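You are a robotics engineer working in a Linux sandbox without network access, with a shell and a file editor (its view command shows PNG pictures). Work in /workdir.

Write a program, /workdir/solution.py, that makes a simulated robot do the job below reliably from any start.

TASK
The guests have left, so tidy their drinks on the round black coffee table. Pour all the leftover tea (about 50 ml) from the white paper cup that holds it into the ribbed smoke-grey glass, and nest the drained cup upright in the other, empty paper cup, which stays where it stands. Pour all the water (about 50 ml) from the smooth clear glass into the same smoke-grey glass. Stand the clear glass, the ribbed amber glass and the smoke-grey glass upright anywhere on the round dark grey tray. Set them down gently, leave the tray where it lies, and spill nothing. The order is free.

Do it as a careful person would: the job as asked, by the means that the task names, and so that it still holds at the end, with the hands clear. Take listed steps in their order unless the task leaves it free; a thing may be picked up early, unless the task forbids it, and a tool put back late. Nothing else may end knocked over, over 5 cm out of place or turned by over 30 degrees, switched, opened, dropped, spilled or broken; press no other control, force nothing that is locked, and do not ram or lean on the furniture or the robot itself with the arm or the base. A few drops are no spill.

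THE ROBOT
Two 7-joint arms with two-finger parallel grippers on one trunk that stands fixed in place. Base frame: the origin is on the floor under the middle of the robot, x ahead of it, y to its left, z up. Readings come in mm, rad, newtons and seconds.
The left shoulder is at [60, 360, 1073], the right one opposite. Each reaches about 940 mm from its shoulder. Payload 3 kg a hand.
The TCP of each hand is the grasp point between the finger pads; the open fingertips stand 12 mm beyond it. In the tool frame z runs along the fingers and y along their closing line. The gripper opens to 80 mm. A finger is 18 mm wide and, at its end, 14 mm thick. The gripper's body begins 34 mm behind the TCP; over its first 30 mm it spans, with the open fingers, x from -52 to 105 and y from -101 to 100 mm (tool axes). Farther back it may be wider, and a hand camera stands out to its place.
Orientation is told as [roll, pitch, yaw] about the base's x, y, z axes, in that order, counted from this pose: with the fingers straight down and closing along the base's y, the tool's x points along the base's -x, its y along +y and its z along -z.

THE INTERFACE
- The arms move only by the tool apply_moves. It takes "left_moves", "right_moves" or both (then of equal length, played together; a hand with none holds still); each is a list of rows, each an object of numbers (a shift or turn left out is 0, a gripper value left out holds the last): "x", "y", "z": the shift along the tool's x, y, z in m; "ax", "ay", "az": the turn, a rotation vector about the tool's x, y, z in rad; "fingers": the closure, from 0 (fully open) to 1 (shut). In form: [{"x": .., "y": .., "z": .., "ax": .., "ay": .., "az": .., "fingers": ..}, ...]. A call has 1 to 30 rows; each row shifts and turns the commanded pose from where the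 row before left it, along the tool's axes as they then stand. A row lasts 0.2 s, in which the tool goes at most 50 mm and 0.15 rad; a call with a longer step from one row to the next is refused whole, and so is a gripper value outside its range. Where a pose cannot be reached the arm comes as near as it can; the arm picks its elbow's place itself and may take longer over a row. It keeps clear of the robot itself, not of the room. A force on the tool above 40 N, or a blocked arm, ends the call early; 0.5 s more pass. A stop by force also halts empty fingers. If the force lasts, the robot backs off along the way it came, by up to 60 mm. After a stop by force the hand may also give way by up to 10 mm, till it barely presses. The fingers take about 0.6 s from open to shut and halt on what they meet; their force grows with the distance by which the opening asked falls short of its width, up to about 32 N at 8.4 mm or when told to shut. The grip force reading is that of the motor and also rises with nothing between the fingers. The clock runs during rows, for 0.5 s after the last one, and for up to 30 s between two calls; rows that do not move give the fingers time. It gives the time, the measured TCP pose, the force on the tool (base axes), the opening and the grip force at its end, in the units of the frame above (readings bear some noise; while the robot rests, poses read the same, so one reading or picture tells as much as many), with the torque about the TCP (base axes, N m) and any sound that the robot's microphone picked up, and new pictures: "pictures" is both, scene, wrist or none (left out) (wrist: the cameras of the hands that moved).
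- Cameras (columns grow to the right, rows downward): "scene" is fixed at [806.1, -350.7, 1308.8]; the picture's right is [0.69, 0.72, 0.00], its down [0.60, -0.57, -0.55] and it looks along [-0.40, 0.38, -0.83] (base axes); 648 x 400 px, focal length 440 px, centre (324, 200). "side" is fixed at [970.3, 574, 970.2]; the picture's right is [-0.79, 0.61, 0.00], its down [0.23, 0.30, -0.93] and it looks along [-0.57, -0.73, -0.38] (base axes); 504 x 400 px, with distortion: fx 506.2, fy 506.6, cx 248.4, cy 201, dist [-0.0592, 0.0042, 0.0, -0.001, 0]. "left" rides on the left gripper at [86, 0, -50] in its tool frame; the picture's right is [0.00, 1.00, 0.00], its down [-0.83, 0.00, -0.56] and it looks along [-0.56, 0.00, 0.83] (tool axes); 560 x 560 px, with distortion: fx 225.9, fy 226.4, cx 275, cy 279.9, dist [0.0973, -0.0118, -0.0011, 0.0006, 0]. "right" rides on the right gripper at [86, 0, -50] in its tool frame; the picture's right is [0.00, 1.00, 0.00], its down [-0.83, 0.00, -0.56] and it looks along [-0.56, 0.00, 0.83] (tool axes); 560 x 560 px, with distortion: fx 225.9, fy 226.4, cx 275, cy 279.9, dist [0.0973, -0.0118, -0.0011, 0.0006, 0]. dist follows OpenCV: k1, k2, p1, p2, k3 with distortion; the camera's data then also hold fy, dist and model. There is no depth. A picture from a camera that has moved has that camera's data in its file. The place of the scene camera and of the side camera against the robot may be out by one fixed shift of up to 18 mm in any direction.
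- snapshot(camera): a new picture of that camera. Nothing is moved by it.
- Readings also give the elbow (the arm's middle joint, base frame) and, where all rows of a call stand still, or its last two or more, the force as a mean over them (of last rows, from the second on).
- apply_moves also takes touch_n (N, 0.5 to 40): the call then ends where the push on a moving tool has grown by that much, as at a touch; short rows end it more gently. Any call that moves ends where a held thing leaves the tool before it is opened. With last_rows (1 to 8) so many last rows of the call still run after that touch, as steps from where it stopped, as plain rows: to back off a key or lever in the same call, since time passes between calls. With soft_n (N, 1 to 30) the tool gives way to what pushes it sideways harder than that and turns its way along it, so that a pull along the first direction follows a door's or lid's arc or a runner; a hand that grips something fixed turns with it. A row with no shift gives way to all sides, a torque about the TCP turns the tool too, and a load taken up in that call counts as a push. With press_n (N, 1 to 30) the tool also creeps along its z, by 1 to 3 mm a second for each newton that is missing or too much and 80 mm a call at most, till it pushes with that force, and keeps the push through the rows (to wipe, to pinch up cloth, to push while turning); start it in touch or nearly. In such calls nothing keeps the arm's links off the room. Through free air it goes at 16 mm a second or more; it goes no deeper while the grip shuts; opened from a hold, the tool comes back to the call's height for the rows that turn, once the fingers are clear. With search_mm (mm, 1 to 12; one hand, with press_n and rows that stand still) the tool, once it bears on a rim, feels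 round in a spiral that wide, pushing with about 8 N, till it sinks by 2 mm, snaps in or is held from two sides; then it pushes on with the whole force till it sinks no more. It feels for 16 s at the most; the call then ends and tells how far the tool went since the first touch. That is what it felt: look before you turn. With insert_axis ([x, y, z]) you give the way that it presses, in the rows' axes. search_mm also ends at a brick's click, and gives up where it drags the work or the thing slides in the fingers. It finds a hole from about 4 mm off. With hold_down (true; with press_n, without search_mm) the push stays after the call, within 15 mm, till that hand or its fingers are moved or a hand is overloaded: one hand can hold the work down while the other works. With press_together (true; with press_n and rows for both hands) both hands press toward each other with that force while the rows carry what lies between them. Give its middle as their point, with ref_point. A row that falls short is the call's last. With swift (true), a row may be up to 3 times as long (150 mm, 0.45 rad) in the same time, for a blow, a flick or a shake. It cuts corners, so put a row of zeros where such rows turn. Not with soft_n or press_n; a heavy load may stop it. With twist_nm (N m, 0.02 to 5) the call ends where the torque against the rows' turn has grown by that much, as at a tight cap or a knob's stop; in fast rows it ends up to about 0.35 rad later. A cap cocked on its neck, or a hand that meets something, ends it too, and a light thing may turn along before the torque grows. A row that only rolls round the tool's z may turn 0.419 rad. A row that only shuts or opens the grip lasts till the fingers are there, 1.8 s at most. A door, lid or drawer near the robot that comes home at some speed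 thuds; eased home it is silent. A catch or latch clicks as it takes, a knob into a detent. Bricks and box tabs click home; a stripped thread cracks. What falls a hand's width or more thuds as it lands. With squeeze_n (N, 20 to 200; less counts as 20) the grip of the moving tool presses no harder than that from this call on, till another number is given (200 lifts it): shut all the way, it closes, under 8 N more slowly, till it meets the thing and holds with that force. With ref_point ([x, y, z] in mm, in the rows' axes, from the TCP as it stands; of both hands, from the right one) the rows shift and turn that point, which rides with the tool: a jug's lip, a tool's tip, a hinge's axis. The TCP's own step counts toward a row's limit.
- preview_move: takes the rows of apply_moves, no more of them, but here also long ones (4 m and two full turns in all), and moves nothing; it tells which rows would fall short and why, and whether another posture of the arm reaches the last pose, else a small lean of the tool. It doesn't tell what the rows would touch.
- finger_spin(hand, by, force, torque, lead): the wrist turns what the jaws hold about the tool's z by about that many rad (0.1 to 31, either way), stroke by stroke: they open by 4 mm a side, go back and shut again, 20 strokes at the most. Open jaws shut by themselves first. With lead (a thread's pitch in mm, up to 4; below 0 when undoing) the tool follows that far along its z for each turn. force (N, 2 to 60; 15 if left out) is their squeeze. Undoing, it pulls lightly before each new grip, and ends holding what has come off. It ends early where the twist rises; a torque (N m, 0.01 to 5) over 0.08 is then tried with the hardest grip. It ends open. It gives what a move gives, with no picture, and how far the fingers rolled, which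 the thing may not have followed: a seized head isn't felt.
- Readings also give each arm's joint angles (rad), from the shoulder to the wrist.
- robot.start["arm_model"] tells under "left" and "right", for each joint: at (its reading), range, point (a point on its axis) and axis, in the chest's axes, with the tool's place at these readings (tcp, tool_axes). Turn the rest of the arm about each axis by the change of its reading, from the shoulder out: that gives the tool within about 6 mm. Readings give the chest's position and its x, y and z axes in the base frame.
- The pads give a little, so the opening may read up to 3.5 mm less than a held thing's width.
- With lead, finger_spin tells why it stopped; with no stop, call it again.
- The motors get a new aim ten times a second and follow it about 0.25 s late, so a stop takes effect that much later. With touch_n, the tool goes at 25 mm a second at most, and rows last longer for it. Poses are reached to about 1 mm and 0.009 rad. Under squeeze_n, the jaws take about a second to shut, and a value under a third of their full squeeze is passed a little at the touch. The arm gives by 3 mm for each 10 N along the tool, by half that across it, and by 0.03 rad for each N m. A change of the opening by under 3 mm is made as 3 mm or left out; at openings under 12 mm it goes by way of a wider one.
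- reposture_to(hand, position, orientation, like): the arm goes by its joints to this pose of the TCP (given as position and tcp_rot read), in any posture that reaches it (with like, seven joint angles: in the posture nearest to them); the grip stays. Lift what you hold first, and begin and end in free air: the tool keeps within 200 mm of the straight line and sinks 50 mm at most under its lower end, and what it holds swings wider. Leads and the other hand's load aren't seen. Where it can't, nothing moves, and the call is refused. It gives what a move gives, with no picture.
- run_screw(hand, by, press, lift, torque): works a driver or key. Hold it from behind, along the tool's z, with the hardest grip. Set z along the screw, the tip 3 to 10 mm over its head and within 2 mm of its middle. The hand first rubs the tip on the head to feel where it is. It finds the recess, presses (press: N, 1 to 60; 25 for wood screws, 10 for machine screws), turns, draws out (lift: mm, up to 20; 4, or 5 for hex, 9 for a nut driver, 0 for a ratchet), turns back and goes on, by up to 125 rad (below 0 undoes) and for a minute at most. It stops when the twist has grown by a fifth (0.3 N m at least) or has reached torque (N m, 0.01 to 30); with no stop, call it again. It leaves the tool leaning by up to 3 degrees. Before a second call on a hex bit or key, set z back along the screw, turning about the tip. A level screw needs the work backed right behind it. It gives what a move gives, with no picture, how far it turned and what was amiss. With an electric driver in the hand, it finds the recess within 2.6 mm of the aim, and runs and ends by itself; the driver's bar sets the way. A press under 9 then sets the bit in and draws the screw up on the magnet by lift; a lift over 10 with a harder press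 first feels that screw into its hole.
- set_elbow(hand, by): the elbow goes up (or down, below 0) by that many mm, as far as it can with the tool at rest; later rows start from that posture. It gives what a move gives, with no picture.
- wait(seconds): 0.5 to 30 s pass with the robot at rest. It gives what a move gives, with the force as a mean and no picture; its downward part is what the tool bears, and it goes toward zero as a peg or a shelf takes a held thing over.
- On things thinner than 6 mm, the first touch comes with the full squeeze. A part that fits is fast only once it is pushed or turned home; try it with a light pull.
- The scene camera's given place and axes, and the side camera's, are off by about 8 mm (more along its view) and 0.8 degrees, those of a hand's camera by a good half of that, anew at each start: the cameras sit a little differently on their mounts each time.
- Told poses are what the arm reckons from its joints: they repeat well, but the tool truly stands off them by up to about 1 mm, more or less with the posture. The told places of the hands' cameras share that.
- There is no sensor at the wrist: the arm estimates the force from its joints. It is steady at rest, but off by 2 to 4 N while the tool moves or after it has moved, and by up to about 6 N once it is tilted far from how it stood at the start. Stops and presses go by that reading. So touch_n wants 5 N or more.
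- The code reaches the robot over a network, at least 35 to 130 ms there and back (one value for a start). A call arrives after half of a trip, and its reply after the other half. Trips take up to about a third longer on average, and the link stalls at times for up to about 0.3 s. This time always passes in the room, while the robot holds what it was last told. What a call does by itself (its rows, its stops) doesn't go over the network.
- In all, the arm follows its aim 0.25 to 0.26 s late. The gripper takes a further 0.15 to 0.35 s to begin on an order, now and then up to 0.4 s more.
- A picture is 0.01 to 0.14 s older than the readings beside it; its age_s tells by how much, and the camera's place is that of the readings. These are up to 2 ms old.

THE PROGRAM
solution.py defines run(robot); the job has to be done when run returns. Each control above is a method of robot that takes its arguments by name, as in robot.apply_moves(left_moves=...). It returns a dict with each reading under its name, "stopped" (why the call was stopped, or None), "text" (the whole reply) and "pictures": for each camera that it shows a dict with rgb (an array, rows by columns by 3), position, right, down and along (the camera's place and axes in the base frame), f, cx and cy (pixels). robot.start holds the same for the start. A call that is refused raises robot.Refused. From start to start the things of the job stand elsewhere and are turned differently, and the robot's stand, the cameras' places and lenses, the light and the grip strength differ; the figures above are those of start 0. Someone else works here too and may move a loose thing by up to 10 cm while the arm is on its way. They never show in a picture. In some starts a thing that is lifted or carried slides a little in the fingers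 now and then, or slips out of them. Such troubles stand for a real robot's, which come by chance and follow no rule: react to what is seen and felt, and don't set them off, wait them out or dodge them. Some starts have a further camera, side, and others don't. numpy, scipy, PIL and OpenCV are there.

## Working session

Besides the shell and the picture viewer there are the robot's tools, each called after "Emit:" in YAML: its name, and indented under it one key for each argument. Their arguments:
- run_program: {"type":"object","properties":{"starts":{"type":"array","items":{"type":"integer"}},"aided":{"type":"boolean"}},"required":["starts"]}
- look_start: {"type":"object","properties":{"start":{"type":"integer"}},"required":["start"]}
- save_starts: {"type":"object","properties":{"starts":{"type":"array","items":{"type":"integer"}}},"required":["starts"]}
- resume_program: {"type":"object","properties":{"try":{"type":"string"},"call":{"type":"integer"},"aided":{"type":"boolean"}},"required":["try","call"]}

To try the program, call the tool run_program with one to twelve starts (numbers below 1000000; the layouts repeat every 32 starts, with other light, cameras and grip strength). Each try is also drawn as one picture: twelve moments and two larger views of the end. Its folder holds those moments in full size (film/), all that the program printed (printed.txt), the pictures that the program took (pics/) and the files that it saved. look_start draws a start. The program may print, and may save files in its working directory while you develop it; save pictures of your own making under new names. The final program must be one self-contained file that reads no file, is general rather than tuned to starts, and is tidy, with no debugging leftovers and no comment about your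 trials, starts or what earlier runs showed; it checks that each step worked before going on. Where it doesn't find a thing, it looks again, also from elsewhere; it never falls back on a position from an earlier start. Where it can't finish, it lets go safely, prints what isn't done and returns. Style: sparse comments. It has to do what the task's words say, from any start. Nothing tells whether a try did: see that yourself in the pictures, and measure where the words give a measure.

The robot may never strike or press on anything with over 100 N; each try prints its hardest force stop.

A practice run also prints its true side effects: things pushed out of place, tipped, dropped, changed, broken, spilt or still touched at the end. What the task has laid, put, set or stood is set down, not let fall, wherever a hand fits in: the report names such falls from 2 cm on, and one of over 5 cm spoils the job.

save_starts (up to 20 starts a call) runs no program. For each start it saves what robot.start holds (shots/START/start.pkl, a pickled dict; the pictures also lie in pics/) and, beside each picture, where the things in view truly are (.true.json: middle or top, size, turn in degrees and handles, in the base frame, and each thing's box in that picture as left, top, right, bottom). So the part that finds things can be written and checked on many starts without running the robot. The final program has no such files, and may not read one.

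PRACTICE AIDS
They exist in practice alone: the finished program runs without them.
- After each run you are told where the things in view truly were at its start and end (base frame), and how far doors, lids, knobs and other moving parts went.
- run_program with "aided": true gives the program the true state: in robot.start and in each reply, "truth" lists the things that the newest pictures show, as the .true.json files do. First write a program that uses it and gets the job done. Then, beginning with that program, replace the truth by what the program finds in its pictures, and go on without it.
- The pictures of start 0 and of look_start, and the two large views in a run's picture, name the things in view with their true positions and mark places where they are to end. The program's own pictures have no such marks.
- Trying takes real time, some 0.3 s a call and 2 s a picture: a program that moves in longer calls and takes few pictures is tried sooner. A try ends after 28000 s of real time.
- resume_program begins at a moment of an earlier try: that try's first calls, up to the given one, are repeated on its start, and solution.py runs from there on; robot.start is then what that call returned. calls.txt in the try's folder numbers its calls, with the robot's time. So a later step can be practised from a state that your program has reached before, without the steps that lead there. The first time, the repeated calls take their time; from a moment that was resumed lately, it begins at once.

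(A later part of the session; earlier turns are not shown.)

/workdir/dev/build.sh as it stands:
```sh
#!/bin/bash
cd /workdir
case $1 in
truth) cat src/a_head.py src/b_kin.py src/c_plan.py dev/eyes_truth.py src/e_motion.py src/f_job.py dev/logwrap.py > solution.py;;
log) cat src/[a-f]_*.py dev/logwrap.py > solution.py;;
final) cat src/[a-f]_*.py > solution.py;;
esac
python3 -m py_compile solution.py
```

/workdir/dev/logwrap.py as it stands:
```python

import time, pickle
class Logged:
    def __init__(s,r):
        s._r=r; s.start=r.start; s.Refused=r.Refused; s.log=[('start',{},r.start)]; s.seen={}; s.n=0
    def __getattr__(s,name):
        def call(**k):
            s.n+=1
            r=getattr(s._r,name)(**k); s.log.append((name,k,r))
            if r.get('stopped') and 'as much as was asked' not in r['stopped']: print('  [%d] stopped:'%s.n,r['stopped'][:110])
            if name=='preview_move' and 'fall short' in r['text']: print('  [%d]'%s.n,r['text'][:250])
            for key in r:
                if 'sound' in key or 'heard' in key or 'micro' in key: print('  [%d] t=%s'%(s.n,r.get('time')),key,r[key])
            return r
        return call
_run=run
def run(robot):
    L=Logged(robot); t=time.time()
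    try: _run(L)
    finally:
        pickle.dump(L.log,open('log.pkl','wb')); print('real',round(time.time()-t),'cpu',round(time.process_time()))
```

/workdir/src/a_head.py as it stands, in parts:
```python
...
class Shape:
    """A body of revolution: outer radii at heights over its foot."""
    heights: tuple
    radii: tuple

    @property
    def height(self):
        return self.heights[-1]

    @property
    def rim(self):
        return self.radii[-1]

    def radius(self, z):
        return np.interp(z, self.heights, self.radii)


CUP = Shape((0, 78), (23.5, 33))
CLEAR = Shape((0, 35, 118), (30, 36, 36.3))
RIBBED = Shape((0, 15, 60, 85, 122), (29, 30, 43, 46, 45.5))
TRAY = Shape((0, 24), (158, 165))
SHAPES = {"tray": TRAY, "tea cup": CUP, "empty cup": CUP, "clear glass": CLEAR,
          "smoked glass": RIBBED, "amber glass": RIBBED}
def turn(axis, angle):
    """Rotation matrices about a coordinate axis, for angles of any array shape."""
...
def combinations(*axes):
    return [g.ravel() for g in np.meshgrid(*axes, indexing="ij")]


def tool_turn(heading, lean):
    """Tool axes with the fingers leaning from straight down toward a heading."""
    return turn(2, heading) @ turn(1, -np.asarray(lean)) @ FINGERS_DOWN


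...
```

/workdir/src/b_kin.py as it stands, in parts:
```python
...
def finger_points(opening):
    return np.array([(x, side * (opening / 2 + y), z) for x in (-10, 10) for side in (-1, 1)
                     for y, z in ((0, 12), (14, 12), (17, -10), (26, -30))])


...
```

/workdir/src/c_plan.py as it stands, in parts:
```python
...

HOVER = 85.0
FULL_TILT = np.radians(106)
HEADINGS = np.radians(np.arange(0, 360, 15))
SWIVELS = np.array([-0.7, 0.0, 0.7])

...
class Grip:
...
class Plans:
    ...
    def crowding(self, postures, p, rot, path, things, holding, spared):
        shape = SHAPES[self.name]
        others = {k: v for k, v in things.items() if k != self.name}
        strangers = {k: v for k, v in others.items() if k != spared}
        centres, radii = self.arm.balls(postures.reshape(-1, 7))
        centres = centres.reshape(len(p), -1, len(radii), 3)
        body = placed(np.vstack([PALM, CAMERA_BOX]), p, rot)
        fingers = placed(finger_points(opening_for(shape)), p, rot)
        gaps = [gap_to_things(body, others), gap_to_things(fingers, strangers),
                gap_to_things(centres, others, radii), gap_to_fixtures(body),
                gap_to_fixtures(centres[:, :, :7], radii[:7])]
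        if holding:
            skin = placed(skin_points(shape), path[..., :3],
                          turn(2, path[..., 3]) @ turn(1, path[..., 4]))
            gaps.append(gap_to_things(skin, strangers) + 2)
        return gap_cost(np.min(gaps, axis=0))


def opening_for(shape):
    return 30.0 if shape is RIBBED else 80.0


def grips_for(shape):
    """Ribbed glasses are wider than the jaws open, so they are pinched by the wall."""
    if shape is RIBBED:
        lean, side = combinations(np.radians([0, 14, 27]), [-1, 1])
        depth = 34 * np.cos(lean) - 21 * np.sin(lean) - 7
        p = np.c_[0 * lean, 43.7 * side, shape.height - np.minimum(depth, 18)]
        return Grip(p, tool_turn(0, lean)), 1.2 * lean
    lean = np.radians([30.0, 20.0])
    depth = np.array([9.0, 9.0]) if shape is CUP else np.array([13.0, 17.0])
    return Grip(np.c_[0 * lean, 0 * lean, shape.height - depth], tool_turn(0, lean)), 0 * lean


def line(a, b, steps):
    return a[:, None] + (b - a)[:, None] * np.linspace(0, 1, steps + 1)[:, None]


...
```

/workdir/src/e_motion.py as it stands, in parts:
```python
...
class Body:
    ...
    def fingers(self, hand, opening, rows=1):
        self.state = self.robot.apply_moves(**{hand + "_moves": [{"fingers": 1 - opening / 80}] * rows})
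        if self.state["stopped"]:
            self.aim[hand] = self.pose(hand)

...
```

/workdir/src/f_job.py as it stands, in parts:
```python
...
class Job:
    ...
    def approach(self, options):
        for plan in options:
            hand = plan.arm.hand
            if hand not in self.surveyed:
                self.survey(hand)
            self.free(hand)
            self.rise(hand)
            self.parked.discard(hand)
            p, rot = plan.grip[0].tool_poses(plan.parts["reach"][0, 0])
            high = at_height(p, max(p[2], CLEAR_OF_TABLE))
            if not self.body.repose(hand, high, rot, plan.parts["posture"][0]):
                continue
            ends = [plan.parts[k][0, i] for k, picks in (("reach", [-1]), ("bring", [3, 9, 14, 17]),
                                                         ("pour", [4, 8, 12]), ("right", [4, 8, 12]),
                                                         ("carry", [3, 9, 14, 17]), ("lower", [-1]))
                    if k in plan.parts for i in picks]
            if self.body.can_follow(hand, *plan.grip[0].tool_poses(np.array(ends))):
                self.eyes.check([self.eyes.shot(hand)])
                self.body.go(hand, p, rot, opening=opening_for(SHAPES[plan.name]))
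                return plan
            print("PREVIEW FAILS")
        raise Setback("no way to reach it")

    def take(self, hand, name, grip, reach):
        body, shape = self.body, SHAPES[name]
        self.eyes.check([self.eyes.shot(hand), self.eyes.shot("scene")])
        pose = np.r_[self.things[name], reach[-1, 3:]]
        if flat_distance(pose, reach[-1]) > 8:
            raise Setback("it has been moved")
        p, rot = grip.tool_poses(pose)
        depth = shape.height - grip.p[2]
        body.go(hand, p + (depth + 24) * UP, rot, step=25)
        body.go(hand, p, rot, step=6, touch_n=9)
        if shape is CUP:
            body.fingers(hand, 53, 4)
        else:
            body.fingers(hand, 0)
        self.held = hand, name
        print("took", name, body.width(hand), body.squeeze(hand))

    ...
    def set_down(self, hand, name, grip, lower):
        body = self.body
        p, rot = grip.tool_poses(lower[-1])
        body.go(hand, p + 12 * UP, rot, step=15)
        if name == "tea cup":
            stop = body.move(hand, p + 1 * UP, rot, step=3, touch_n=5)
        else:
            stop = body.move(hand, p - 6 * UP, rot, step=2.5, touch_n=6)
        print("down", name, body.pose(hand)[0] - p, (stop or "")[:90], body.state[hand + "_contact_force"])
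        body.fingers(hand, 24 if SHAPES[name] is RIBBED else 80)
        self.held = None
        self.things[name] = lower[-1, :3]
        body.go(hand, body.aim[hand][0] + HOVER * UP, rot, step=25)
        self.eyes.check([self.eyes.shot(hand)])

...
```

Emit:
run_program:
  starts: [0,6,8,42]
  aided: true

```text
start 0: the program ran to its end; ended at 29 s after 21 calls; force stops 0; side effects: none; picture: runs/010_start0/film.png
truly, at the start (base frame, mm): used paper cup middle [503.0, 144.0, 464.0], turned 135.0 degrees; used smoked glass middle [604.0, 106.0, 486.0], turned -127.0 degrees; used paper cup middle [416.0, 99.0, 464.0], turned 135.0 degrees; used clear glass middle [695.0, 11.0, 484.0], turned 135.0 degrees; round tray middle [488.0, -125.0, 437.0], turned 135.0 degrees; used amber glass middle [724.0, -116.0, 486.0], turned 135.0 degrees
truly, at the end (base frame, mm): used paper cup middle [503.0, 144.0, 464.0], turned 135.0 degrees; used smoked glass middle [604.0, 106.0, 486.0], turned -127.0 degrees; used paper cup middle [417.0, 96.0, 464.0], turned 134.0 degrees; used clear glass middle [695.0, 11.0, 484.0], turned 135.0 degrees; round tray middle [488.0, -125.0, 437.0], turned 135.0 degrees; used amber glass middle [724.0, -116.0, 486.0], turned 135.0 degrees; round coffee table middle [528.0, -72.0, 212.0], turned 135.0 degrees
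pre 26.5/0.1   [ -0. -27.  33.] 0
shut 4.0/19.1   [ -0. -25.  34.] 1
wait 4.0/19.7   [  0. -26.  33.] 1
up 4.0/19.5   [  0. -25.  34.] 1
tilt 4.0/19.3   [ -1. -25.  33.] 34
back 4.0/19.6   [ -0. -24.  34.] 1
down 4.0/18.8   [ -0. -25.  33.] 1
hard 3.8/31.7   [ -0. -25.  33.] 1
open 25.6/0.1   [ -1. -24.  34.] 0

start 6: the program ran to its end; ended at 23 s after 21 calls; force stops 0; side effects: none; picture: runs/010_start6/film.png
truly, at the start (base frame, mm): used paper cup middle [383.0, 107.0, 464.0], turned -180.0 degrees; used smoked glass middle [503.0, 144.0, 486.0], turned -180.0 degrees; used paper cup middle [353.0, 15.0, 464.0], turned -180.0 degrees; used clear glass middle [613.0, 150.0, 484.0], turned -180.0 degrees; round tray middle [563.0, -93.0, 437.0], turned -180.0 degrees; used amber glass middle [723.0, 79.0, 486.0], turned -180.0 degrees
truly, at the end (base frame, mm): used paper cup middle [383.0, 107.0, 464.0], turned 180.0 degrees; used smoked glass middle [503.0, 144.0, 486.0], turned 180.0 degrees; used paper cup middle [356.0, 15.0, 464.0], turned 180.0 degrees; used clear glass middle [613.0, 150.0, 484.0], turned 180.0 degrees; round tray middle [563.0, -93.0, 437.0], turned 180.0 degrees; used amber glass middle [723.0, 79.0, 486.0], turned 180.0 degrees; round coffee table middle [553.0, -28.0, 212.0], turned 180.0 degrees
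pre 26.1/0.0   [-0. 27. 33.] 0
shut 4.6/24.0   [-0. 26. 33.] 1
wait 4.6/24.3   [-0. 26. 33.] 1
up 4.6/23.9   [-0. 25. 34.] 1
tilt 4.6/24.1   [ 0. 25. 33.] 35
back 4.6/24.2   [-0. 25. 33.] 2
down 4.6/23.8   [ 0. 25. 33.] 2
hard 4.6/24.1   [ 0. 25. 33.] 2
open 25.5/0.0   [ 0. 24. 33.] 0

start 8: the program ran to its end; ended at 23 s after 21 calls; force stops 0; side effects: none; picture: runs/010_start8/film.png
truly, at the start (base frame, mm): used paper cup middle [477.0, 99.0, 464.0], turned 135.0 degrees; used smoked glass middle [589.0, 40.0, 486.0], turned 135.0 degrees; used paper cup middle [391.0, 54.0, 464.0], turned 135.0 degrees; used clear glass middle [670.0, -34.0, 484.0], turned 135.0 degrees; round tray middle [463.0, -171.0, 437.0], turned 135.0 degrees; used amber glass middle [698.0, -162.0, 486.0], turned 135.0 degrees
truly, at the end (base frame, mm): used paper cup middle [477.0, 99.0, 464.0], turned 135.0 degrees; used smoked glass middle [589.0, 40.0, 486.0], turned 135.0 degrees; used paper cup middle [392.0, 57.0, 464.0], turned 136.0 degrees; used clear glass middle [670.0, -34.0, 484.0], turned 135.0 degrees; round tray middle [463.0, -171.0, 437.0], turned 135.0 degrees; used amber glass middle [698.0, -162.0, 486.0], turned 135.0 degrees; round coffee table middle [502.0, -117.0, 212.0], turned 135.0 degrees
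pre 26.1/0.1   [ -0. -27.  33.] 0
shut 4.3/33.2   [ -1. -26.  33.] 1
wait 4.3/20.0   [ -1. -26.  34.] 1
up 4.4/20.7   [ -1. -25.  33.] 1
tilt 4.4/20.2   [ -1. -26.  33.] 34
back 4.3/20.7   [ -1. -25.  34.] 2
down 4.3/20.0   [ -1. -25.  33.] 2
hard 4.2/33.5   [ -1. -25.  33.] 2
open 26.3/0.1   [ -1. -24.  34.] 0

start 42: the program ran to its end; ended at 28 s after 21 calls; force stops 0; side effects: none; picture: runs/010_start42/film.png
truly, at the start (base frame, mm): used paper cup middle [691.0, -107.0, 464.0], turned 0.0 degrees; used smoked glass middle [571.0, -144.0, 486.0], turned 0.0 degrees; used paper cup middle [721.0, -15.0, 464.0], turned 0.0 degrees; used clear glass middle [461.0, -150.0, 484.0], turned 0.0 degrees; round tray middle [511.0, 93.0, 437.0], turned 0.0 degrees; used amber glass middle [351.0, -79.0, 486.0], turned 0.0 degrees
truly, at the end (base frame, mm): used paper cup middle [692.0, -109.0, 464.0], turned 0.0 degrees; used smoked glass middle [571.0, -144.0, 486.0], turned 0.0 degrees; used paper cup middle [721.0, -15.0, 464.0], turned 0.0 degrees; used clear glass middle [461.0, -150.0, 484.0], turned 0.0 degrees; round tray middle [511.0, 93.0, 437.0], turned 0.0 degrees; used amber glass middle [351.0, -79.0, 486.0], turned 0.0 degrees; round coffee table middle [521.0, 28.0, 212.0], turned 0.0 degrees
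pre 26.5/0.0   [ -0. -27.  33.] 0
shut 4.6/20.3   [  0. -26.  33.] 1
wait 4.6/20.9   [  0. -25.  34.] 1
up 4.6/20.5   [  1. -26.  33.] 1
tilt 4.6/20.6   [ -0. -26.  33.] 34
back 4.6/20.0   [  0. -25.  33.] 1
down 4.6/20.7   [  1. -25.  33.] 1
hard 4.4/40.8   [  1. -25.  33.] 1
open 26.5/0.0   [  1. -25.  34.] 0
```

```bash
cd /workdir; python3 - <<'E'
import re
s=open('src/a_head.py').read()
s=s.replace('''    """A body of revolution: outer radii at heights over its foot."""
    heights: tuple
    radii: tuple
''','''    """A body of revolution: outer radii at heights over its foot, and where its wall is pinched."""
    heights: tuple
    radii: tuple
    pinch_radius: float = 0.0
    pinch_depth: float = 18.0
    flare: float = 0.0
''')
s=s.replace("CUP = Shape((0, 78), (23.5, 33))","CUP = Shape((0, 78), (23.5, 33), 28.0, 9.0, np.radians(6))")
s=s.replace("(30, 36, 36.3))","(30, 36, 36.3), 34.0)")
s=s.replace("(29, 30, 43, 46, 45.5))","(29, 30, 43, 46, 45.5), 43.7)")
open('src/a_head.py','w').write(s)
s=open('src/c_plan.py').read()
a=s.index('def opening_for'); b=s.index('def line(')
s=s[:a]+'''def grips_for(shape):
    """Pinches of the wall: the ribbed glasses are wider than the jaws, and a paper cup would crush."""
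    lean, side = combinations(LEANS, [-1, 1])
    depth = np.minimum(34 * np.cos(lean) - 21 * np.sin(lean) - 7, shape.pinch_depth)
    p = np.c_[0 * lean, shape.pinch_radius * side, shape.height - depth]
    return Grip(p, turn(0, -side * shape.flare) @ tool_turn(0, lean)), 1.2 * lean


'''+s[b:]
s=s.replace("finger_points(opening_for(shape))","finger_points(OPENING)")
s=s.replace("HOVER = 85.0\n","HOVER = 85.0\nOPENING = 28.0\nLEANS = np.radians([0, 14, 27])\n")
open('src/c_plan.py','w').write(s)
s=open('src/f_job.py').read()
s=s.replace("opening=opening_for(SHAPES[plan.name])","opening=OPENING")
s=s.replace('''        if shape is CUP:
            body.fingers(hand, 53, 4)
        else:
            body.fingers(hand, 0)
''','''        body.fingers(hand, 0)
''')
s=s.replace("24 if SHAPES[name] is RIBBED else 80","24")
open('src/f_job.py','w').write(s)
E
cat dev/jtest.py dev/ptest.py dev/trace.py
```

```text
import sys; sys.path.insert(0,'/workdir/dev')
from ptest import truth_things, pickle, time
exec(''.join(open('/workdir/src/'+f).read() for f in ('a_head.py','b_kin.py','c_plan.py','e_motion.py','f_job.py')))
class Eyes:
    def __init__(s,b): s.things={}
class R: pass
for i in map(int,sys.argv[1:]):
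    r=R(); r.start=pickle.load(open(f'/workdir/shots/{i}/start.pkl','rb')); J=Job(r); J.things.update(truth_things(i)); out=[]; t=time.time()
    for n in ("smoked glass", "tea cup", "clear glass", "amber glass"):
        o=J.options_for_receiver() if n[0]=='s' else J.options(n,J.things)
        if o:
            J.things[n]=o[0].parts['lower'][0,-1,:3]; J.surveyed.add(o[0].arm.hand); out.append('%s %s %.1f l%.0f'%(n[:3],o[0].arm.hand[0],o[0].cost[0],np.degrees(np.arccos(-o[0].grip.rot[0,2,2]))))
        else: out.append(n[:3]+' NONE')
    print(i,out,round(time.time()-t,1))
import pickle, json, glob, time, sys, numpy as np
exec(''.join(open('/workdir/src/'+f).read() for f in ('a_head.py','b_kin.py','c_plan.py')))
np.set_printoptions(precision=2,suppress=True,linewidth=200)
def truth_things(i):
    th={}
    for f in glob.glob(f'/workdir/shots/{i}/pics/*.true.json'):
        for t in json.load(open(f))['things']: th[(t['name'],tuple(t['centre']))]=t
    o={}; cups=[]
    for (n,c) in th:
        c=np.array([c[0],c[1],425.])
        if 'cup' in n: cups.append(c)
        else: o[n.replace('used ','').replace('round ','')]=c
    cups.sort(key=lambda c:np.linalg.norm(c-o['amber glass']))
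    o['tea cup'],o['empty cup']=cups
    return o
if __name__=='__main__':
  for i in map(int,sys.argv[1:]):
    st=pickle.load(open(f'/workdir/shots/{i}/start.pkl','rb')); T=truth_things(i); print('start',i)
    for h in HANDS:
        A=Arm(st,h); t=time.time()
        print(h,[(n[:5],len(P),round(P.cost.min(initial=99),2)) for n in T if n!='tray' for P in [plan_pick(A,n,T)]],round(time.time()-t,2))
        for n in ('tea cup','clear glass'):
            out=[]
            for s in T['tray']+np.vstack([circle(6)*85,[0,0,0]])+4*UP:
                W=dict(T); W['smoked glass']=s; t=time.time()
                P=plan_pick(A,n,W); P=plan_pour(P.best(24),W).best(1)
                out.append((round(float(flat_distance(s,A.shoulder))),round(float(P.cost[0]),1) if len(P) else None))
            print('   ',n,sorted(out,key=lambda a:a[0]),round(time.time()-t,2))
import pickle, sys, numpy as np
L=pickle.load(open(f'/workdir/runs/{sys.argv[1]}/log.pkl','rb')); a,b=int(sys.argv[2]),int(sys.argv[3]); key=sys.argv[4] if len(sys.argv)>4 else 'zzz'
for i,(n,k,r) in enumerate(L):
    if not a<=i<=b: continue
    h=k.get('hand') or next((x[:-6] for x in k if x.endswith('_moves')),None)
    s='%d %s'%(i,n[:5])
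    if n=='snapshot': s+=' '+k['camera']
    if 'time' in r and h: s+=' %s t%.1f %s F%s w%.1f g%.1f %s%s'%(h[0],r['time'],r[h+'_position'],r[h+'_contact_force'],r[h+'_gripper_width'],r[h+'_grasp_force'],'STOP ' if r['stopped'] else '',r.get('heard',''))
    print(s,[([int(v) for v in t['centre']],t['tilt']) for t in r.get('truth',[]) if key in t['name']])
```

```bash
cd /workdir; export OMP_NUM_THREADS=1; (python3 dev/jtest.py $(seq 0 15) > /tmp/a.txt & python3 dev/jtest.py $(seq 16 31) > /tmp/b.txt; wait); cat /tmp/a.txt /tmp/b.txt
```

```text
0 ['smo l 0.9 l0', 'tea l 9.2 l6', 'cle r 5.0 l14', 'amb r 0.2 l0'] 9.4
1 ['smo r 0.9 l0', 'tea r 10.4 l6', 'cle l 12.6 l0', 'amb l 2.5 l0'] 6.9
2 ['smo r 0.9 l0', 'tea r 8.8 l6', 'cle r 10.2 l0', 'amb r 0.9 l0'] 6.9
3 ['smo r 0.9 l0', 'tea r 9.9 l6', 'cle r 10.6 l0', 'amb l 1.6 l0'] 8.4
4 ['smo l 0.9 l0', 'tea l 9.3 l6', 'cle l 9.3 l0', 'amb l 0.1 l0'] 6.3
5 ['smo l 0.9 l0', 'tea l 9.0 l6', 'cle r 6.9 l27', 'amb l 0.1 l0'] 8.7
6 ['smo l 0.9 l0', 'tea l 9.3 l6', 'cle r 6.5 l27', 'amb l 0.5 l0'] 9.5
7 ['smo r 0.9 l0', 'tea r 8.7 l6', 'cle r 9.6 l0', 'amb r 1.0 l0'] 8.6
8 ['smo r 1.0 l0', 'tea r 8.6 l6', 'cle r 3.7 l14', 'amb r 0.8 l0'] 8.0
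9 ['smo l 0.9 l0', 'tea l 8.9 l6', 'cle l 9.3 l0', 'amb l 0.1 l0'] 7.2
10 ['smo r 0.9 l0', 'tea r 23.5 l6', 'cle l 11.3 l0', 'amb l 0.2 l0'] 22.7
11 ['smo l 0.9 l0', 'tea l 9.6 l6', 'cle l 13.4 l0', 'amb l 3.1 l0'] 6.6
12 ['smo l 0.9 l0', 'tea r 9.8 l6', 'cle r 11.3 l0', 'amb l 1.3 l0'] 9.8
13 ['smo l 0.9 l0', 'tea l 9.1 l6', 'cle l 10.4 l0', 'amb l 0.3 l0'] 6.3
14 ['smo l 0.9 l0', 'tea l 9.1 l6', 'cle r 5.0 l14', 'amb l 0.3 l0'] 9.7
15 ['smo l 0.9 l0', 'tea l 9.0 l6', 'cle l 10.2 l0', 'amb l 0.9 l0'] 8.2
16 ['smo l 0.9 l0', 'tea l 8.8 l6', 'cle l 9.4 l0', 'amb l 0.1 l0'] 9.9
17 ['smo l 0.9 l0', 'tea l 9.0 l6', 'cle l 9.5 l0', 'amb l 1.0 l0'] 8.0
18 ['smo r 0.9 l0', 'tea r 9.2 l6', 'cle r 3.4 l14', 'amb l 2.1 l0'] 8.1
19 ['smo l 0.9 l0', 'tea l 8.8 l6', 'cle l 9.6 l0', 'amb l 0.1 l0'] 7.2
20 ['smo l 0.9 l0', 'tea l 9.2 l6', 'cle r 5.4 l14', 'amb r 0.7 l0'] 8.3
21 ['smo l 0.9 l0', 'tea l 9.3 l6', 'cle r 4.8 l14', 'amb l 0.4 l0'] 8.8
22 ['smo l 0.9 l0', 'tea l 14.5 l6', 'cle l 11.2 l0', 'amb l 1.3 l0'] 10.4
23 ['smo l 0.9 l0', 'tea l 9.6 l6', 'cle r 11.6 l0', 'amb l 0.7 l0'] 8.9
24 ['smo l 0.9 l0', 'tea l 8.9 l6', 'cle r 8.5 l27', 'amb l 0.1 l0'] 9.1
25 ['smo r 0.9 l0', 'tea r 8.7 l6', 'cle r 9.4 l0', 'amb r 0.9 l0'] 6.2
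26 ['smo l 1.0 l0', 'tea l 9.9 l6', 'cle l 9.6 l0', 'amb l 1.1 l0'] 7.6
27 ['smo l 0.9 l0', 'tea l 9.5 l6', 'cle r 10.6 l0', 'amb l 0.4 l0'] 9.9
28 ['smo l 0.9 l0', 'tea l 8.8 l6', 'cle l 9.5 l0', 'amb l 0.1 l0'] 8.6
29 ['smo r 1.3 l0', 'tea r 8.8 l6', 'cle r 9.6 l0', 'amb r 1.3 l0'] 8.6
30 ['smo l 0.9 l0', 'tea l 9.1 l6', 'cle r 5.4 l14', 'amb r 0.7 l0'] 8.7
31 ['smo r 0.9 l0', 'tea r 8.9 l6', 'cle r 9.8 l0', 'amb r 1.2 l0'] 7.9
```

```bash
cd /workdir; ls runs/007_start0/pics | head -50; ls runs/007_start0/film; python3 dev/trace.py 007_start0 40 75 cup | cut -c1-200
```

```text
000_left.json
000_left.png
000_right.json
000_right.png
000_scene.json
000_scene.png
000_side.json
000_side.png
003_right.json
003_right.png
006_right.json
006_right.png
008_right.json
008_right.png
010_right.json
010_right.png
011_scene.json
011_scene.png
015_right.json
015_right.png
017_right.json
017_right.png
018_scene.json
018_scene.png
024_right.json
024_right.png
026_right.json
026_right.png
032_right.json
032_right.png
037_right.json
037_right.png
039_right.json
039_right.png
040_scene.json
040_scene.png
046_right.json
046_right.png
049_right.json
049_right.png
050_scene.json
050_scene.png
052_right.json
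052_right.png
055_right.json
055_right.png
058_right.json
058_right.png
061_right.json
061_right.png
00_0s.png
01_20s.png
02_34s.png
03_44s.png
04_57s.png
05_79s.png
06_99s.png
07_109s.png
08_124s.png
09_140s.png
10_159s.png
11_171s.png
40 snaps right [([503, 144, 606], 0), ([416, 99, 464], 0)]
41 apply r t56.8 [523.1, -56.7, 635.9] F[-1.0, -2.0, -0.8] w54.4 g4.7  [([522, -56, 606], 0), ([416, 99, 464], 0)]
42 snaps right [([523, -56, 606], 0), ([416, 99, 464], 0)]
43 snaps scene [([522, -56, 606], 0), ([416, 99, 464], 0)]
44 apply r t59.3 [520.3, -53.9, 616.1] F[-1.1, -0.1, -0.4] w54.4 g4.6  [([537, -66, 594], 44), ([416, 99, 464], 0)]
45 snaps right [([538, -66, 594], 44), ([416, 99, 464], 0)]
46 apply r t66.0 [495.3, -36.8, 606.3] F[-1.0, -1.0, -2.1] w54.4 g4.5  [([519, -53, 614], 105), ([416, 99, 464], 0)]
47 snaps right [([519, -53, 614], 105), ([416, 99, 464], 0)]
48 apply r t70.0 [523.0, -56.0, 636.4] F[-1.1, -0.6, -1.2] w54.4 g4.7  [([522, -55, 606], 1), ([416, 99, 464], 0)]
49 apply r t70.8 [523.0, -56.3, 643.7] F[-0.9, -1.5, 0.2] w54.4 g4.7  [([522, -56, 613], 1), ([416, 99, 464], 0)]
50 snaps right [([522, -55, 614], 1), ([416, 99, 464], 0)]
51 apply r t73.6 [416.9, 99.3, 643.1] F[1.1, -1.1, -1.3] w54.4 g4.7  [([417, 100, 613], 1), ([416, 99, 464], 0)]
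52 snaps right [([416, 100, 613], 1), ([416, 99, 464], 0)]
53 apply r t75.1 [416.1, 99.5, 592.1] F[1.5, -1.5, -1.4] w54.4 g5.0  [([416, 100, 562], 1), ([416, 99, 464], 0)]
54 snaps right [([416, 100, 562], 1), ([416, 99, 464], 0)]
55 apply r t77.1 [415.8, 99.0, 529.9] F[0.5, -1.1, 0.1] w54.4 g5.1  [([416, 99, 500], 1), ([416, 99, 464], 0)]
56 apply r t78.9 [415.7, 99.1, 519.5] F[0.8, -0.5, 1.3] w54.4 g4.7  [([416, 99, 489], 1), ([416, 99, 464], 0)]
57 apply r t80.2 [415.6, 99.0, 518.5] F[0.8, -1.5, -0.6] w79.6 g0.0  [([416, 99, 489], 0), ([416, 99, 464], 0)]
58 apply r t81.8 [415.4, 98.7, 603.6] F[0.4, -1.3, -1.8] w79.6 g0.0  [([416, 99, 489], 0), ([416, 99, 464], 0)]
59 snaps right [([416, 99, 489], 0), ([416, 99, 464], 0)]
60 apply r t85.1 [415.6, 98.6, 690.1] F[1.5, -2.4, -1.7] w79.6 g0.1  [([416, 99, 489], 0), ([416, 99, 464], 0)]
61 repos r t89.3 [219.7, -801.5, 980.2] F[0.0, -0.9, -1.0] w79.6 g0.0  [([416, 99, 489], 0), ([416, 99, 464], 0)]
62 repos l t92.2 [485.0, -13.8, 795.5] F[1.4, 0.9, -0.3] w80.0 g0.1  [([416, 99, 489], 0), ([416, 99, 464], 0)]
63 snaps left [([416, 99, 489], 0), ([416, 99, 464], 0)]
64 repos l t94.5 [423.3, -77.6, 736.7] F[3.0, -0.1, 0.8] w80.0 g0.1  [([416, 99, 489], 0), ([416, 99, 464], 0)]
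65 snaps left [([416, 99, 489], 0), ([416, 99, 464], 0)]
66 repos l t96.8 [353.7, 102.0, 728.2] F[3.6, -1.1, -0.5] w80.0 g0.0  [([416, 99, 489], 0), ([416, 99, 464], 0)]
67 snaps left [([416, 99, 489], 0), ([416, 99, 464], 0)]
68 repos l t99.2 [540.8, 55.9, 736.8] F[2.1, -0.8, 1.0] w80.0 g0.0  [([416, 99, 489], 0), ([416, 99, 464], 0)]
69 snaps left [([416, 99, 489], 0), ([416, 99, 464], 0)]
70 snaps scene [([416, 99, 489], 0), ([416, 99, 464], 0)]
71 repos l t101.4 [695.4, 10.9, 690.2] F[1.7, 0.0, 0.1] w80.0 g0.0  [([416, 99, 489], 0), ([416, 99, 464], 0)]
72 previ [([416, 99, 489], 0), ([416, 99, 464], 0)]
73 snaps left [([416, 99, 489], 0), ([416, 99, 464], 0)]
74 apply l t102.9 [695.0, 10.2, 611.5] F[1.1, -0.3, 2.4] w80.0 g0.1  [([416, 99, 489], 0), ([416, 99, 464], 0)]
75 snaps left [([416, 99, 489], 0), ([416, 99, 464], 0)]
```

```bash
cd /workdir; cat dev/tile.py; python3 dev/tile.py 2 1.3 runs/007_start0/film/04_57s.png runs/007_start0/pics/050_scene.png runs/007_start0/pics/000_side.png runs/007_start0/film/07_109s.png
```

```text
import sys, cv2, numpy as np
cols=int(sys.argv[1]); sc=float(sys.argv[2]); ims=[]
for f in sys.argv[3:]:
    box=None
    if '@' in f: f,b=f.split('@'); box=list(map(int,b.split(',')))
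    im=cv2.imread(f)
    if box: im=im[box[1]:box[3],box[0]:box[2]]
    im=cv2.resize(im,None,fx=sc,fy=sc,interpolation=cv2.INTER_CUBIC if sc>1 else cv2.INTER_AREA)
    cv2.putText(im,f.split('/')[-1][:-4],(4,14),0,0.45,(0,255,0),1); ims.append(im)
H=max(i.shape[0] for i in ims);W=max(i.shape[1] for i in ims); rows=(len(ims)+cols-1)//cols
o=np.zeros((H*rows,W*cols,3),np.uint8)
for k,im in enumerate(ims): o[k//cols*H:k//cols*H+im.shape[0],k%cols*W:k%cols*W+im.shape[1]]=im
cv2.imwrite('/workdir/dev/m.png',o)
```

View /workdir/dev/m.png

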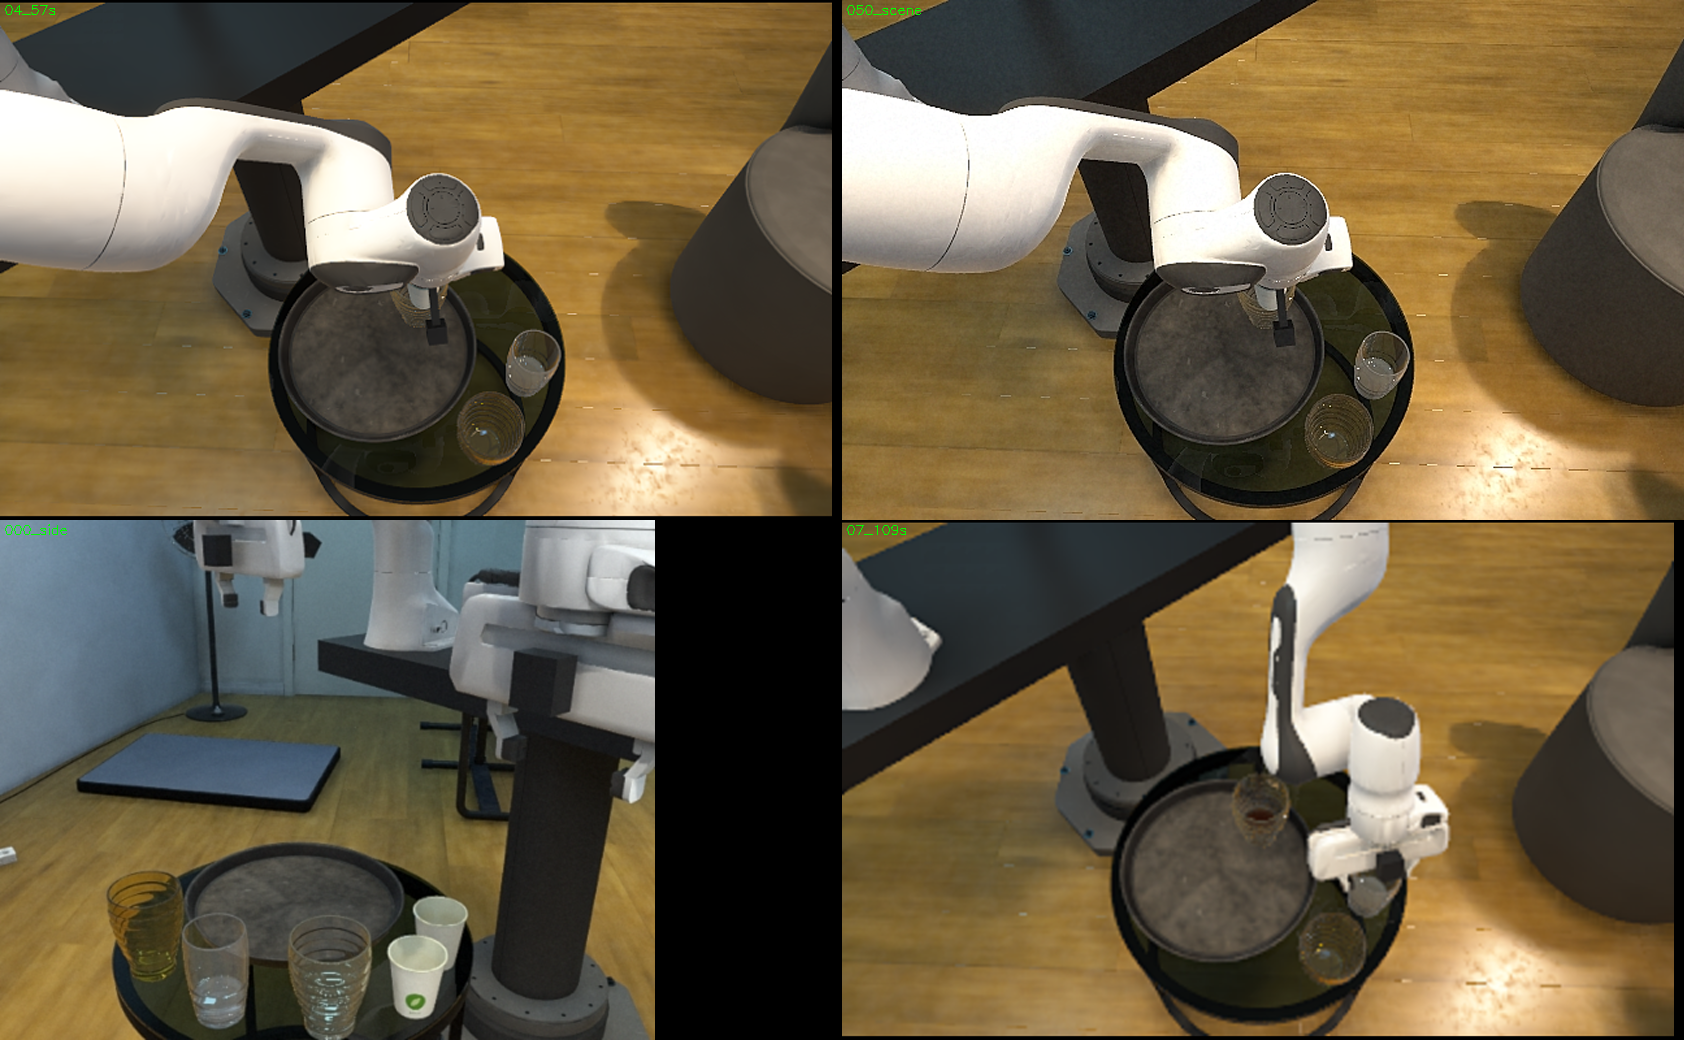

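```bash
cd /workdir; python3 - <<'E'
s=open('src/c_plan.py').read()
s=s.replace("lean, side = combinations(LEANS, [-1, 1])","lean, side = combinations(np.radians([0, 14, 27] if shape is RIBBED else [27]), [-1, 1])")
s=s.replace("LEANS = np.radians([0, 14, 27])\n","")
open('src/c_plan.py','w').write(s)
E
export OMP_NUM_THREADS=1; (python3 dev/jtest.py $(seq 0 15) > /tmp/a.txt & python3 dev/jtest.py $(seq 16 31) > /tmp/b.txt; wait); cat /tmp/a.txt /tmp/b.txt; dev/build.sh truth
```

```text
0 ['smo l 0.9 l0', 'tea l 5.2 l28', 'cle l 4.4 l27', 'amb r 1.0 l0'] 8.8
1 ['smo l 0.9 l0', 'tea l 5.9 l28', 'cle r 5.0 l27', 'amb l 0.3 l0'] 6.2
2 ['smo r 0.9 l0', 'tea r 4.4 l28', 'cle r 3.4 l27', 'amb r 0.9 l0'] 6.4
3 ['smo r 0.9 l0', 'tea r 5.2 l28', 'cle r 3.7 l27', 'amb r 1.1 l0'] 7.7
4 ['smo l 0.9 l0', 'tea l 3.5 l28', 'cle l 3.4 l27', 'amb l 0.1 l0'] 5.2
5 ['smo l 0.9 l0', 'tea l 4.0 l28', 'cle l 3.6 l27', 'amb l 0.2 l0'] 8.0
6 ['smo l 0.9 l0', 'tea l 4.1 l28', 'cle l 3.7 l27', 'amb l 0.5 l0'] 7.5
7 ['smo r 0.9 l0', 'tea r 4.2 l28', 'cle r 3.6 l27', 'amb r 0.5 l0'] 6.6
8 ['smo l 0.9 l0', 'tea r 5.1 l28', 'cle r 3.8 l27', 'amb r 1.0 l0'] 7.6
9 ['smo l 0.9 l0', 'tea l 3.6 l28', 'cle l 3.6 l27', 'amb l 0.1 l0'] 6.2
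10 ['smo r 1.2 l0', 'tea r 8.0 l28', 'cle l 4.2 l27', 'amb l 0.8 l0'] 6.9
11 ['smo l 0.9 l0', 'tea l 3.9 l28', 'cle l 3.8 l27', 'amb l 3.1 l0'] 6.0
12 ['smo l 0.9 l0', 'tea r 5.8 l28', 'cle l 3.7 l27', 'amb r 4.0 l27'] 7.3
13 ['smo l 0.9 l0', 'tea l 3.8 l28', 'cle l 3.8 l27', 'amb l 1.0 l0'] 6.3
14 ['smo l 0.9 l0', 'tea l 4.0 l28', 'cle l 3.7 l27', 'amb l 0.3 l0'] 8.9
15 ['smo l 0.9 l0', 'tea l 4.6 l28', 'cle r 4.6 l27', 'amb l 0.8 l0'] 7.9
16 ['smo l 0.9 l0', 'tea l 3.5 l28', 'cle l 3.8 l27', 'amb l 0.1 l0'] 7.3
17 ['smo l 0.9 l0', 'tea l 3.8 l28', 'cle l 3.5 l27', 'amb l 0.4 l0'] 6.1
18 ['smo r 0.9 l0', 'tea r 4.3 l28', 'cle r 3.8 l27', 'amb r 2.4 l14'] 7.6
19 ['smo l 0.9 l0', 'tea l 3.5 l28', 'cle l 3.9 l27', 'amb l 0.1 l0'] 6.4
20 ['smo l 0.9 l0', 'tea r 6.5 l28', 'cle l 4.5 l27', 'amb r 0.9 l0'] 7.2
21 ['smo l 0.9 l0', 'tea l 4.2 l28', 'cle l 4.9 l27', 'amb l 1.1 l0'] 7.5
22 ['smo l 0.9 l0', 'tea r 5.9 l28', 'cle r 3.9 l27', 'amb l 0.1 l0'] 7.6
23 ['smo l 0.9 l0', 'tea r 5.6 l28', 'cle r 4.3 l27', 'amb r 3.2 l14'] 7.0
24 ['smo l 0.9 l0', 'tea l 4.0 l28', 'cle l 3.4 l27', 'amb l 0.3 l0'] 7.7
25 ['smo r 0.9 l0', 'tea r 4.0 l28', 'cle r 3.3 l27', 'amb r 0.2 l0'] 4.8
26 ['smo l 1.0 l0', 'tea l 4.8 l28', 'cle r 4.5 l27', 'amb l 1.0 l0'] 6.2
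27 ['smo r 0.9 l0', 'tea r 4.2 l28', 'cle r 3.7 l27', 'amb r 1.8 l14'] 7.2
28 ['smo l 0.9 l0', 'tea l 3.5 l28', 'cle l 3.8 l27', 'amb l 0.1 l0'] 6.5
29 ['smo r 1.3 l0', 'tea r 4.2 l28', 'cle r 3.3 l27', 'amb r 0.7 l0'] 7.6
30 ['smo l 0.9 l0', 'tea r 6.7 l28', 'cle l 4.6 l27', 'amb r 0.2 l0'] 8.2
31 ['smo r 0.9 l0', 'tea r 4.4 l28', 'cle r 3.3 l27', 'amb r 0.5 l0'] 8.0
```

Emit:
run_program:
  starts: [3,6,10,20]
  aided: true

```text
start 3: the program ran to its end; ended at 151 s after 115 calls; force stops 0; side effects: none; picture: runs/011_start3/film.png
truly, at the start (base frame, mm): used paper cup middle [344.0, 57.0, 464.0], turned -180.0 degrees; used smoked glass middle [464.0, 94.0, 486.0], turned -180.0 degrees; used paper cup middle [314.0, -35.0, 464.0], turned -180.0 degrees; used clear glass middle [574.0, 100.0, 484.0], turned -180.0 degrees; round tray middle [524.0, -143.0, 437.0], turned -180.0 degrees; used amber glass middle [684.0, 29.0, 486.0], turned -180.0 degrees
truly, at the end (base frame, mm): used paper cup middle [312.0, -35.0, 493.0], turned -105.0 degrees; used smoked glass middle [525.0, -52.0, 490.0], turned 148.0 degrees; used paper cup middle [313.0, -35.0, 464.0], turned -179.0 degrees; used clear glass middle [489.0, -226.0, 488.0], turned -95.0 degrees; round tray middle [524.0, -143.0, 437.0], turned 180.0 degrees; used amber glass middle [611.0, -177.0, 490.0], turned -151.0 degrees; round coffee table middle [514.0, -78.0, 212.0], turned 180.0 degrees
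PLAN smoked glass 17.6 [('right', array([0.1])), ('right', array([0.1])), ('right', array([0.1])), ('left', array([0.9])), ('left', array([0.9])), ('left', array([0.9]))]
took smoked glass 2.9 43.6
down smoked glass [-0.09943366  0.99943366 -0.2       ] stopped in row 8 (right hand): the force on the tool changed by as much as was asked; the  [-1.8, 0.4, -1.3]
PLAN tea cup 0.6 [('right', array([5.2])), ('left', array([5.8])), ('left', array([6.3])), ('left', array([6.5])), ('right', array([13.7])), ('right', array([15.]))]
took tea cup 4.9 44.0
down tea cup [0.07656401 0.78860662 4.7       ] stopped in row 6 (right hand): the force on the tool changed by as much as was asked; the  [-0.1, -0.4, -0.2]
PLAN clear glass 1.2 [('right', array([3.7])), ('left', array([5.2])), ('left', array([5.5]))]
took clear glass 5.2 44.5
down clear glass [-0.24195472 -0.50148417  0.76042133] stopped in row 8 (right hand): the force on the tool changed by as much as was asked; the  [-1.6, 0.6, -1.3]
PLAN amber glass 0.4 [('right', array([1.1])), ('right', array([1.2])), ('left', array([2.1])), ('left', array([2.2]))]
took amber glass 3.6 44.6
down amber glass [ 1.10308301  0.40687578 -0.3       ] stopped in row 8 (right hand): the force on the tool changed by as much as was asked; the  [-1.3, -0.8, -0.7]
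real 279 cpu 14

start 6: the program ran to its end; ended at 164 s after 126 calls; force stops 0; side effects: spilled 6 ml or g; something was spilt; picture: runs/011_start6/film.png
truly, at the start (base frame, mm): used paper cup middle [383.0, 107.0, 464.0], turned -180.0 degrees; used smoked glass middle [503.0, 144.0, 486.0], turned -180.0 degrees; used paper cup middle [353.0, 15.0, 464.0], turned -180.0 degrees; used clear glass middle [613.0, 150.0, 484.0], turned -180.0 degrees; round tray middle [563.0, -93.0, 437.0], turned -180.0 degrees; used amber glass middle [723.0, 79.0, 486.0], turned -180.0 degrees
truly, at the end (base frame, mm): used paper cup middle [354.0, 17.0, 493.0], turned 46.0 degrees; used smoked glass middle [500.0, -28.0, 490.0], turned 135.0 degrees; used paper cup middle [354.0, 17.0, 464.0], turned 180.0 degrees; used clear glass middle [506.0, -163.0, 488.0], turned -172.0 degrees; round tray middle [563.0, -93.0, 437.0], turned 180.0 degrees; used amber glass middle [630.0, -30.0, 490.0], turned 150.0 degrees; round coffee table middle [553.0, -28.0, 212.0], turned 180.0 degrees
PLAN smoked glass 18.1 [('right', array([0.1])), ('right', array([0.1])), ('right', array([0.1])), ('left', array([0.9])), ('left', array([0.9])), ('left', array([0.9]))]
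took smoked glass 3.5 24.6
down smoked glass [-0.20086599 -0.10382387 -0.7       ] stopped in row 8 (right hand): the force on the tool changed by as much as was asked; the  [-0.3, 0.5, -1.8]
PLAN tea cup 0.8 [('left', array([4.9])), ('left', array([5.5])), ('right', array([12.])), ('right', array([15.4])), ('right', array([15.6])), ('left', array([21.9]))]
took tea cup 5.2 24.0
down tea cup [ 0.29898987 -0.30101013 10.4       ] stopped in row 4 (left hand): the force on the tool changed by as much as was asked; the c [0.1, -0.6, 0.3]
PLAN clear glass 1.3 [('left', array([3.7])), ('left', array([5.4])), ('right', array([5.7])), ('right', array([5.8]))]
took clear glass 5.2 24.4
down clear glass [ 0.49933494 -0.1913974   1.76042133] stopped in row 7 (left hand): the force on the tool changed by as much as was asked; the c [1.0, -3.1, -1.6]
PLAN amber glass 0.2 [('left', array([0.5])), ('left', array([1.1]))]
took amber glass 4.6 23.8
down amber glass [ 0.29617613 -0.29913401 -0.4       ] stopped in row 9 (left hand): the force on the tool changed by as much as was asked; the c [-0.4, -2.4, -3.3]
real 347 cpu 15

start 10: the program ran to its end; ended at 177 s after 128 calls; force stops 0; side effects: none; picture: runs/011_start10/film.png
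truly, at the start (base frame, mm): used paper cup middle [691.0, -107.0, 464.0], turned 0.0 degrees; used smoked glass middle [571.0, -144.0, 486.0], turned 0.0 degrees; used paper cup middle [721.0, -15.0, 464.0], turned 0.0 degrees; used clear glass middle [461.0, -150.0, 484.0], turned 0.0 degrees; round tray middle [511.0, 93.0, 437.0], turned 0.0 degrees; used amber glass middle [351.0, -79.0, 486.0], turned 0.0 degrees
truly, at the end (base frame, mm): used paper cup middle [721.0, -14.0, 493.0], turned 24.0 degrees; used smoked glass middle [427.0, 59.0, 490.0], turned 91.0 degrees; used paper cup middle [721.0, -14.0, 464.0], turned 0.0 degrees; used clear glass middle [509.0, 182.0, 488.0], turned -27.0 degrees; round tray middle [511.0, 93.0, 437.0], turned 0.0 degrees; used amber glass middle [575.0, 27.0, 490.0], turned 60.0 degrees; round coffee table middle [521.0, 28.0, 212.0], turned 0.0 degrees
PLAN smoked glass 17.7 [('left', array([0.7])), ('left', array([0.7])), ('left', array([0.8])), ('right', array([1.2])), ('right', array([1.2])), ('right', array([1.2]))]
took smoked glass 3.7 28.9
down smoked glass [ 0.14222714 -1.44312422 -0.6       ] stopped in row 8 (left hand): the force on the tool changed by as much as was asked; the c [1.3, 1.5, -1.8]
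PLAN tea cup 0.4 [('right', array([8.8])), ('right', array([9.])), ('right', array([11.9]))]
took tea cup 4.9 29.3
down tea cup [0.17661804 0.66668867 4.6       ] stopped in row 6 (right hand): the force on the tool changed by as much as was asked; the  [-0.7, 0.5, 0.8]
PLAN clear glass 1.1 [('left', array([3.4]))]
took clear glass 5.3 28.9
down clear glass [ 0.6        -1.          0.36042133] stopped in row 8 (left hand): the force on the tool changed by as much as was asked; the c [2.3, 0.8, 0.1]
PLAN amber glass 1.1 [('left', array([0.8])), ('left', array([0.8])), ('right', array([0.8])), ('right', array([0.8]))]
took amber glass 3.9 28.6
down amber glass [ 0.34617613 -0.34617613 -0.9       ] stopped in row 8 (left hand): the force on the tool changed by as much as was asked; the c [-0.3, 3.2, -1.8]
real 306 cpu 14

start 20: the program ran to its end; ended at 145 s after 115 calls; force stops 0; side effects: none; picture: runs/011_start20/film.png
truly, at the start (base frame, mm): used paper cup middle [488.0, 159.0, 464.0], turned 135.0 degrees; used smoked glass middle [599.0, 100.0, 486.0], turned 135.0 degrees; used paper cup middle [401.0, 114.0, 464.0], turned 135.0 degrees; used clear glass middle [681.0, 26.0, 484.0], turned 135.0 degrees; round tray middle [474.0, -110.0, 437.0], turned 135.0 degrees; used amber glass middle [709.0, -101.0, 486.0], turned 135.0 degrees
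truly, at the end (base frame, mm): used paper cup middle [401.0, 113.0, 493.0], turned 155.0 degrees; used smoked glass middle [388.0, -73.0, 490.0], turned -165.0 degrees; used paper cup middle [401.0, 113.0, 464.0], turned 133.0 degrees; used clear glass middle [510.0, -27.0, 488.0], turned 78.0 degrees; round tray middle [474.0, -110.0, 437.0], turned 135.0 degrees; used amber glass middle [541.0, -174.0, 490.0], turned 165.0 degrees; round coffee table middle [513.0, -57.0, 212.0], turned 135.0 degrees
PLAN smoked glass 18.6 [('right', array([0.2])), ('right', array([0.3])), ('right', array([0.3])), ('left', array([0.9])), ('left', array([0.9])), ('left', array([0.9]))]
took smoked glass 2.9 27.0
down smoked glass [-0.61347528 -0.49591717 -0.2       ] stopped in row 7 (right hand): the force on the tool changed by as much as was asked; the  [-0.2, -1.1, -2.9]
PLAN tea cup 0.6 [('right', array([5.9])), ('right', array([6.7])), ('right', array([7.4]))]
took tea cup 5.1 26.7
down tea cup [-0.09345155  0.3403608   5.9       ] stopped in row 5 (right hand): the force on the tool changed by as much as was asked; the  [-0.1, 0.7, 1.4]
PLAN clear glass 1.1 [('right', array([5.])), ('right', array([5.3])), ('left', array([5.3])), ('left', array([5.5]))]
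took clear glass 4.8 26.7
down clear glass [-0.00687578  0.70308301  0.46042133] stopped in row 7 (right hand): the force on the tool changed by as much as was asked; the  [0.9, -2.6, 0.1]
PLAN amber glass 0.6 [('right', array([0.2])), ('right', array([0.2]))]
took amber glass 4.0 27.2
down amber glass [-0.05325753 -0.14560979 -0.2       ] stopped in row 8 (right hand): the force on the tool changed by as much as was asked; the  [-1.0, -0.4, -2.5]
real 273 cpu 14
```

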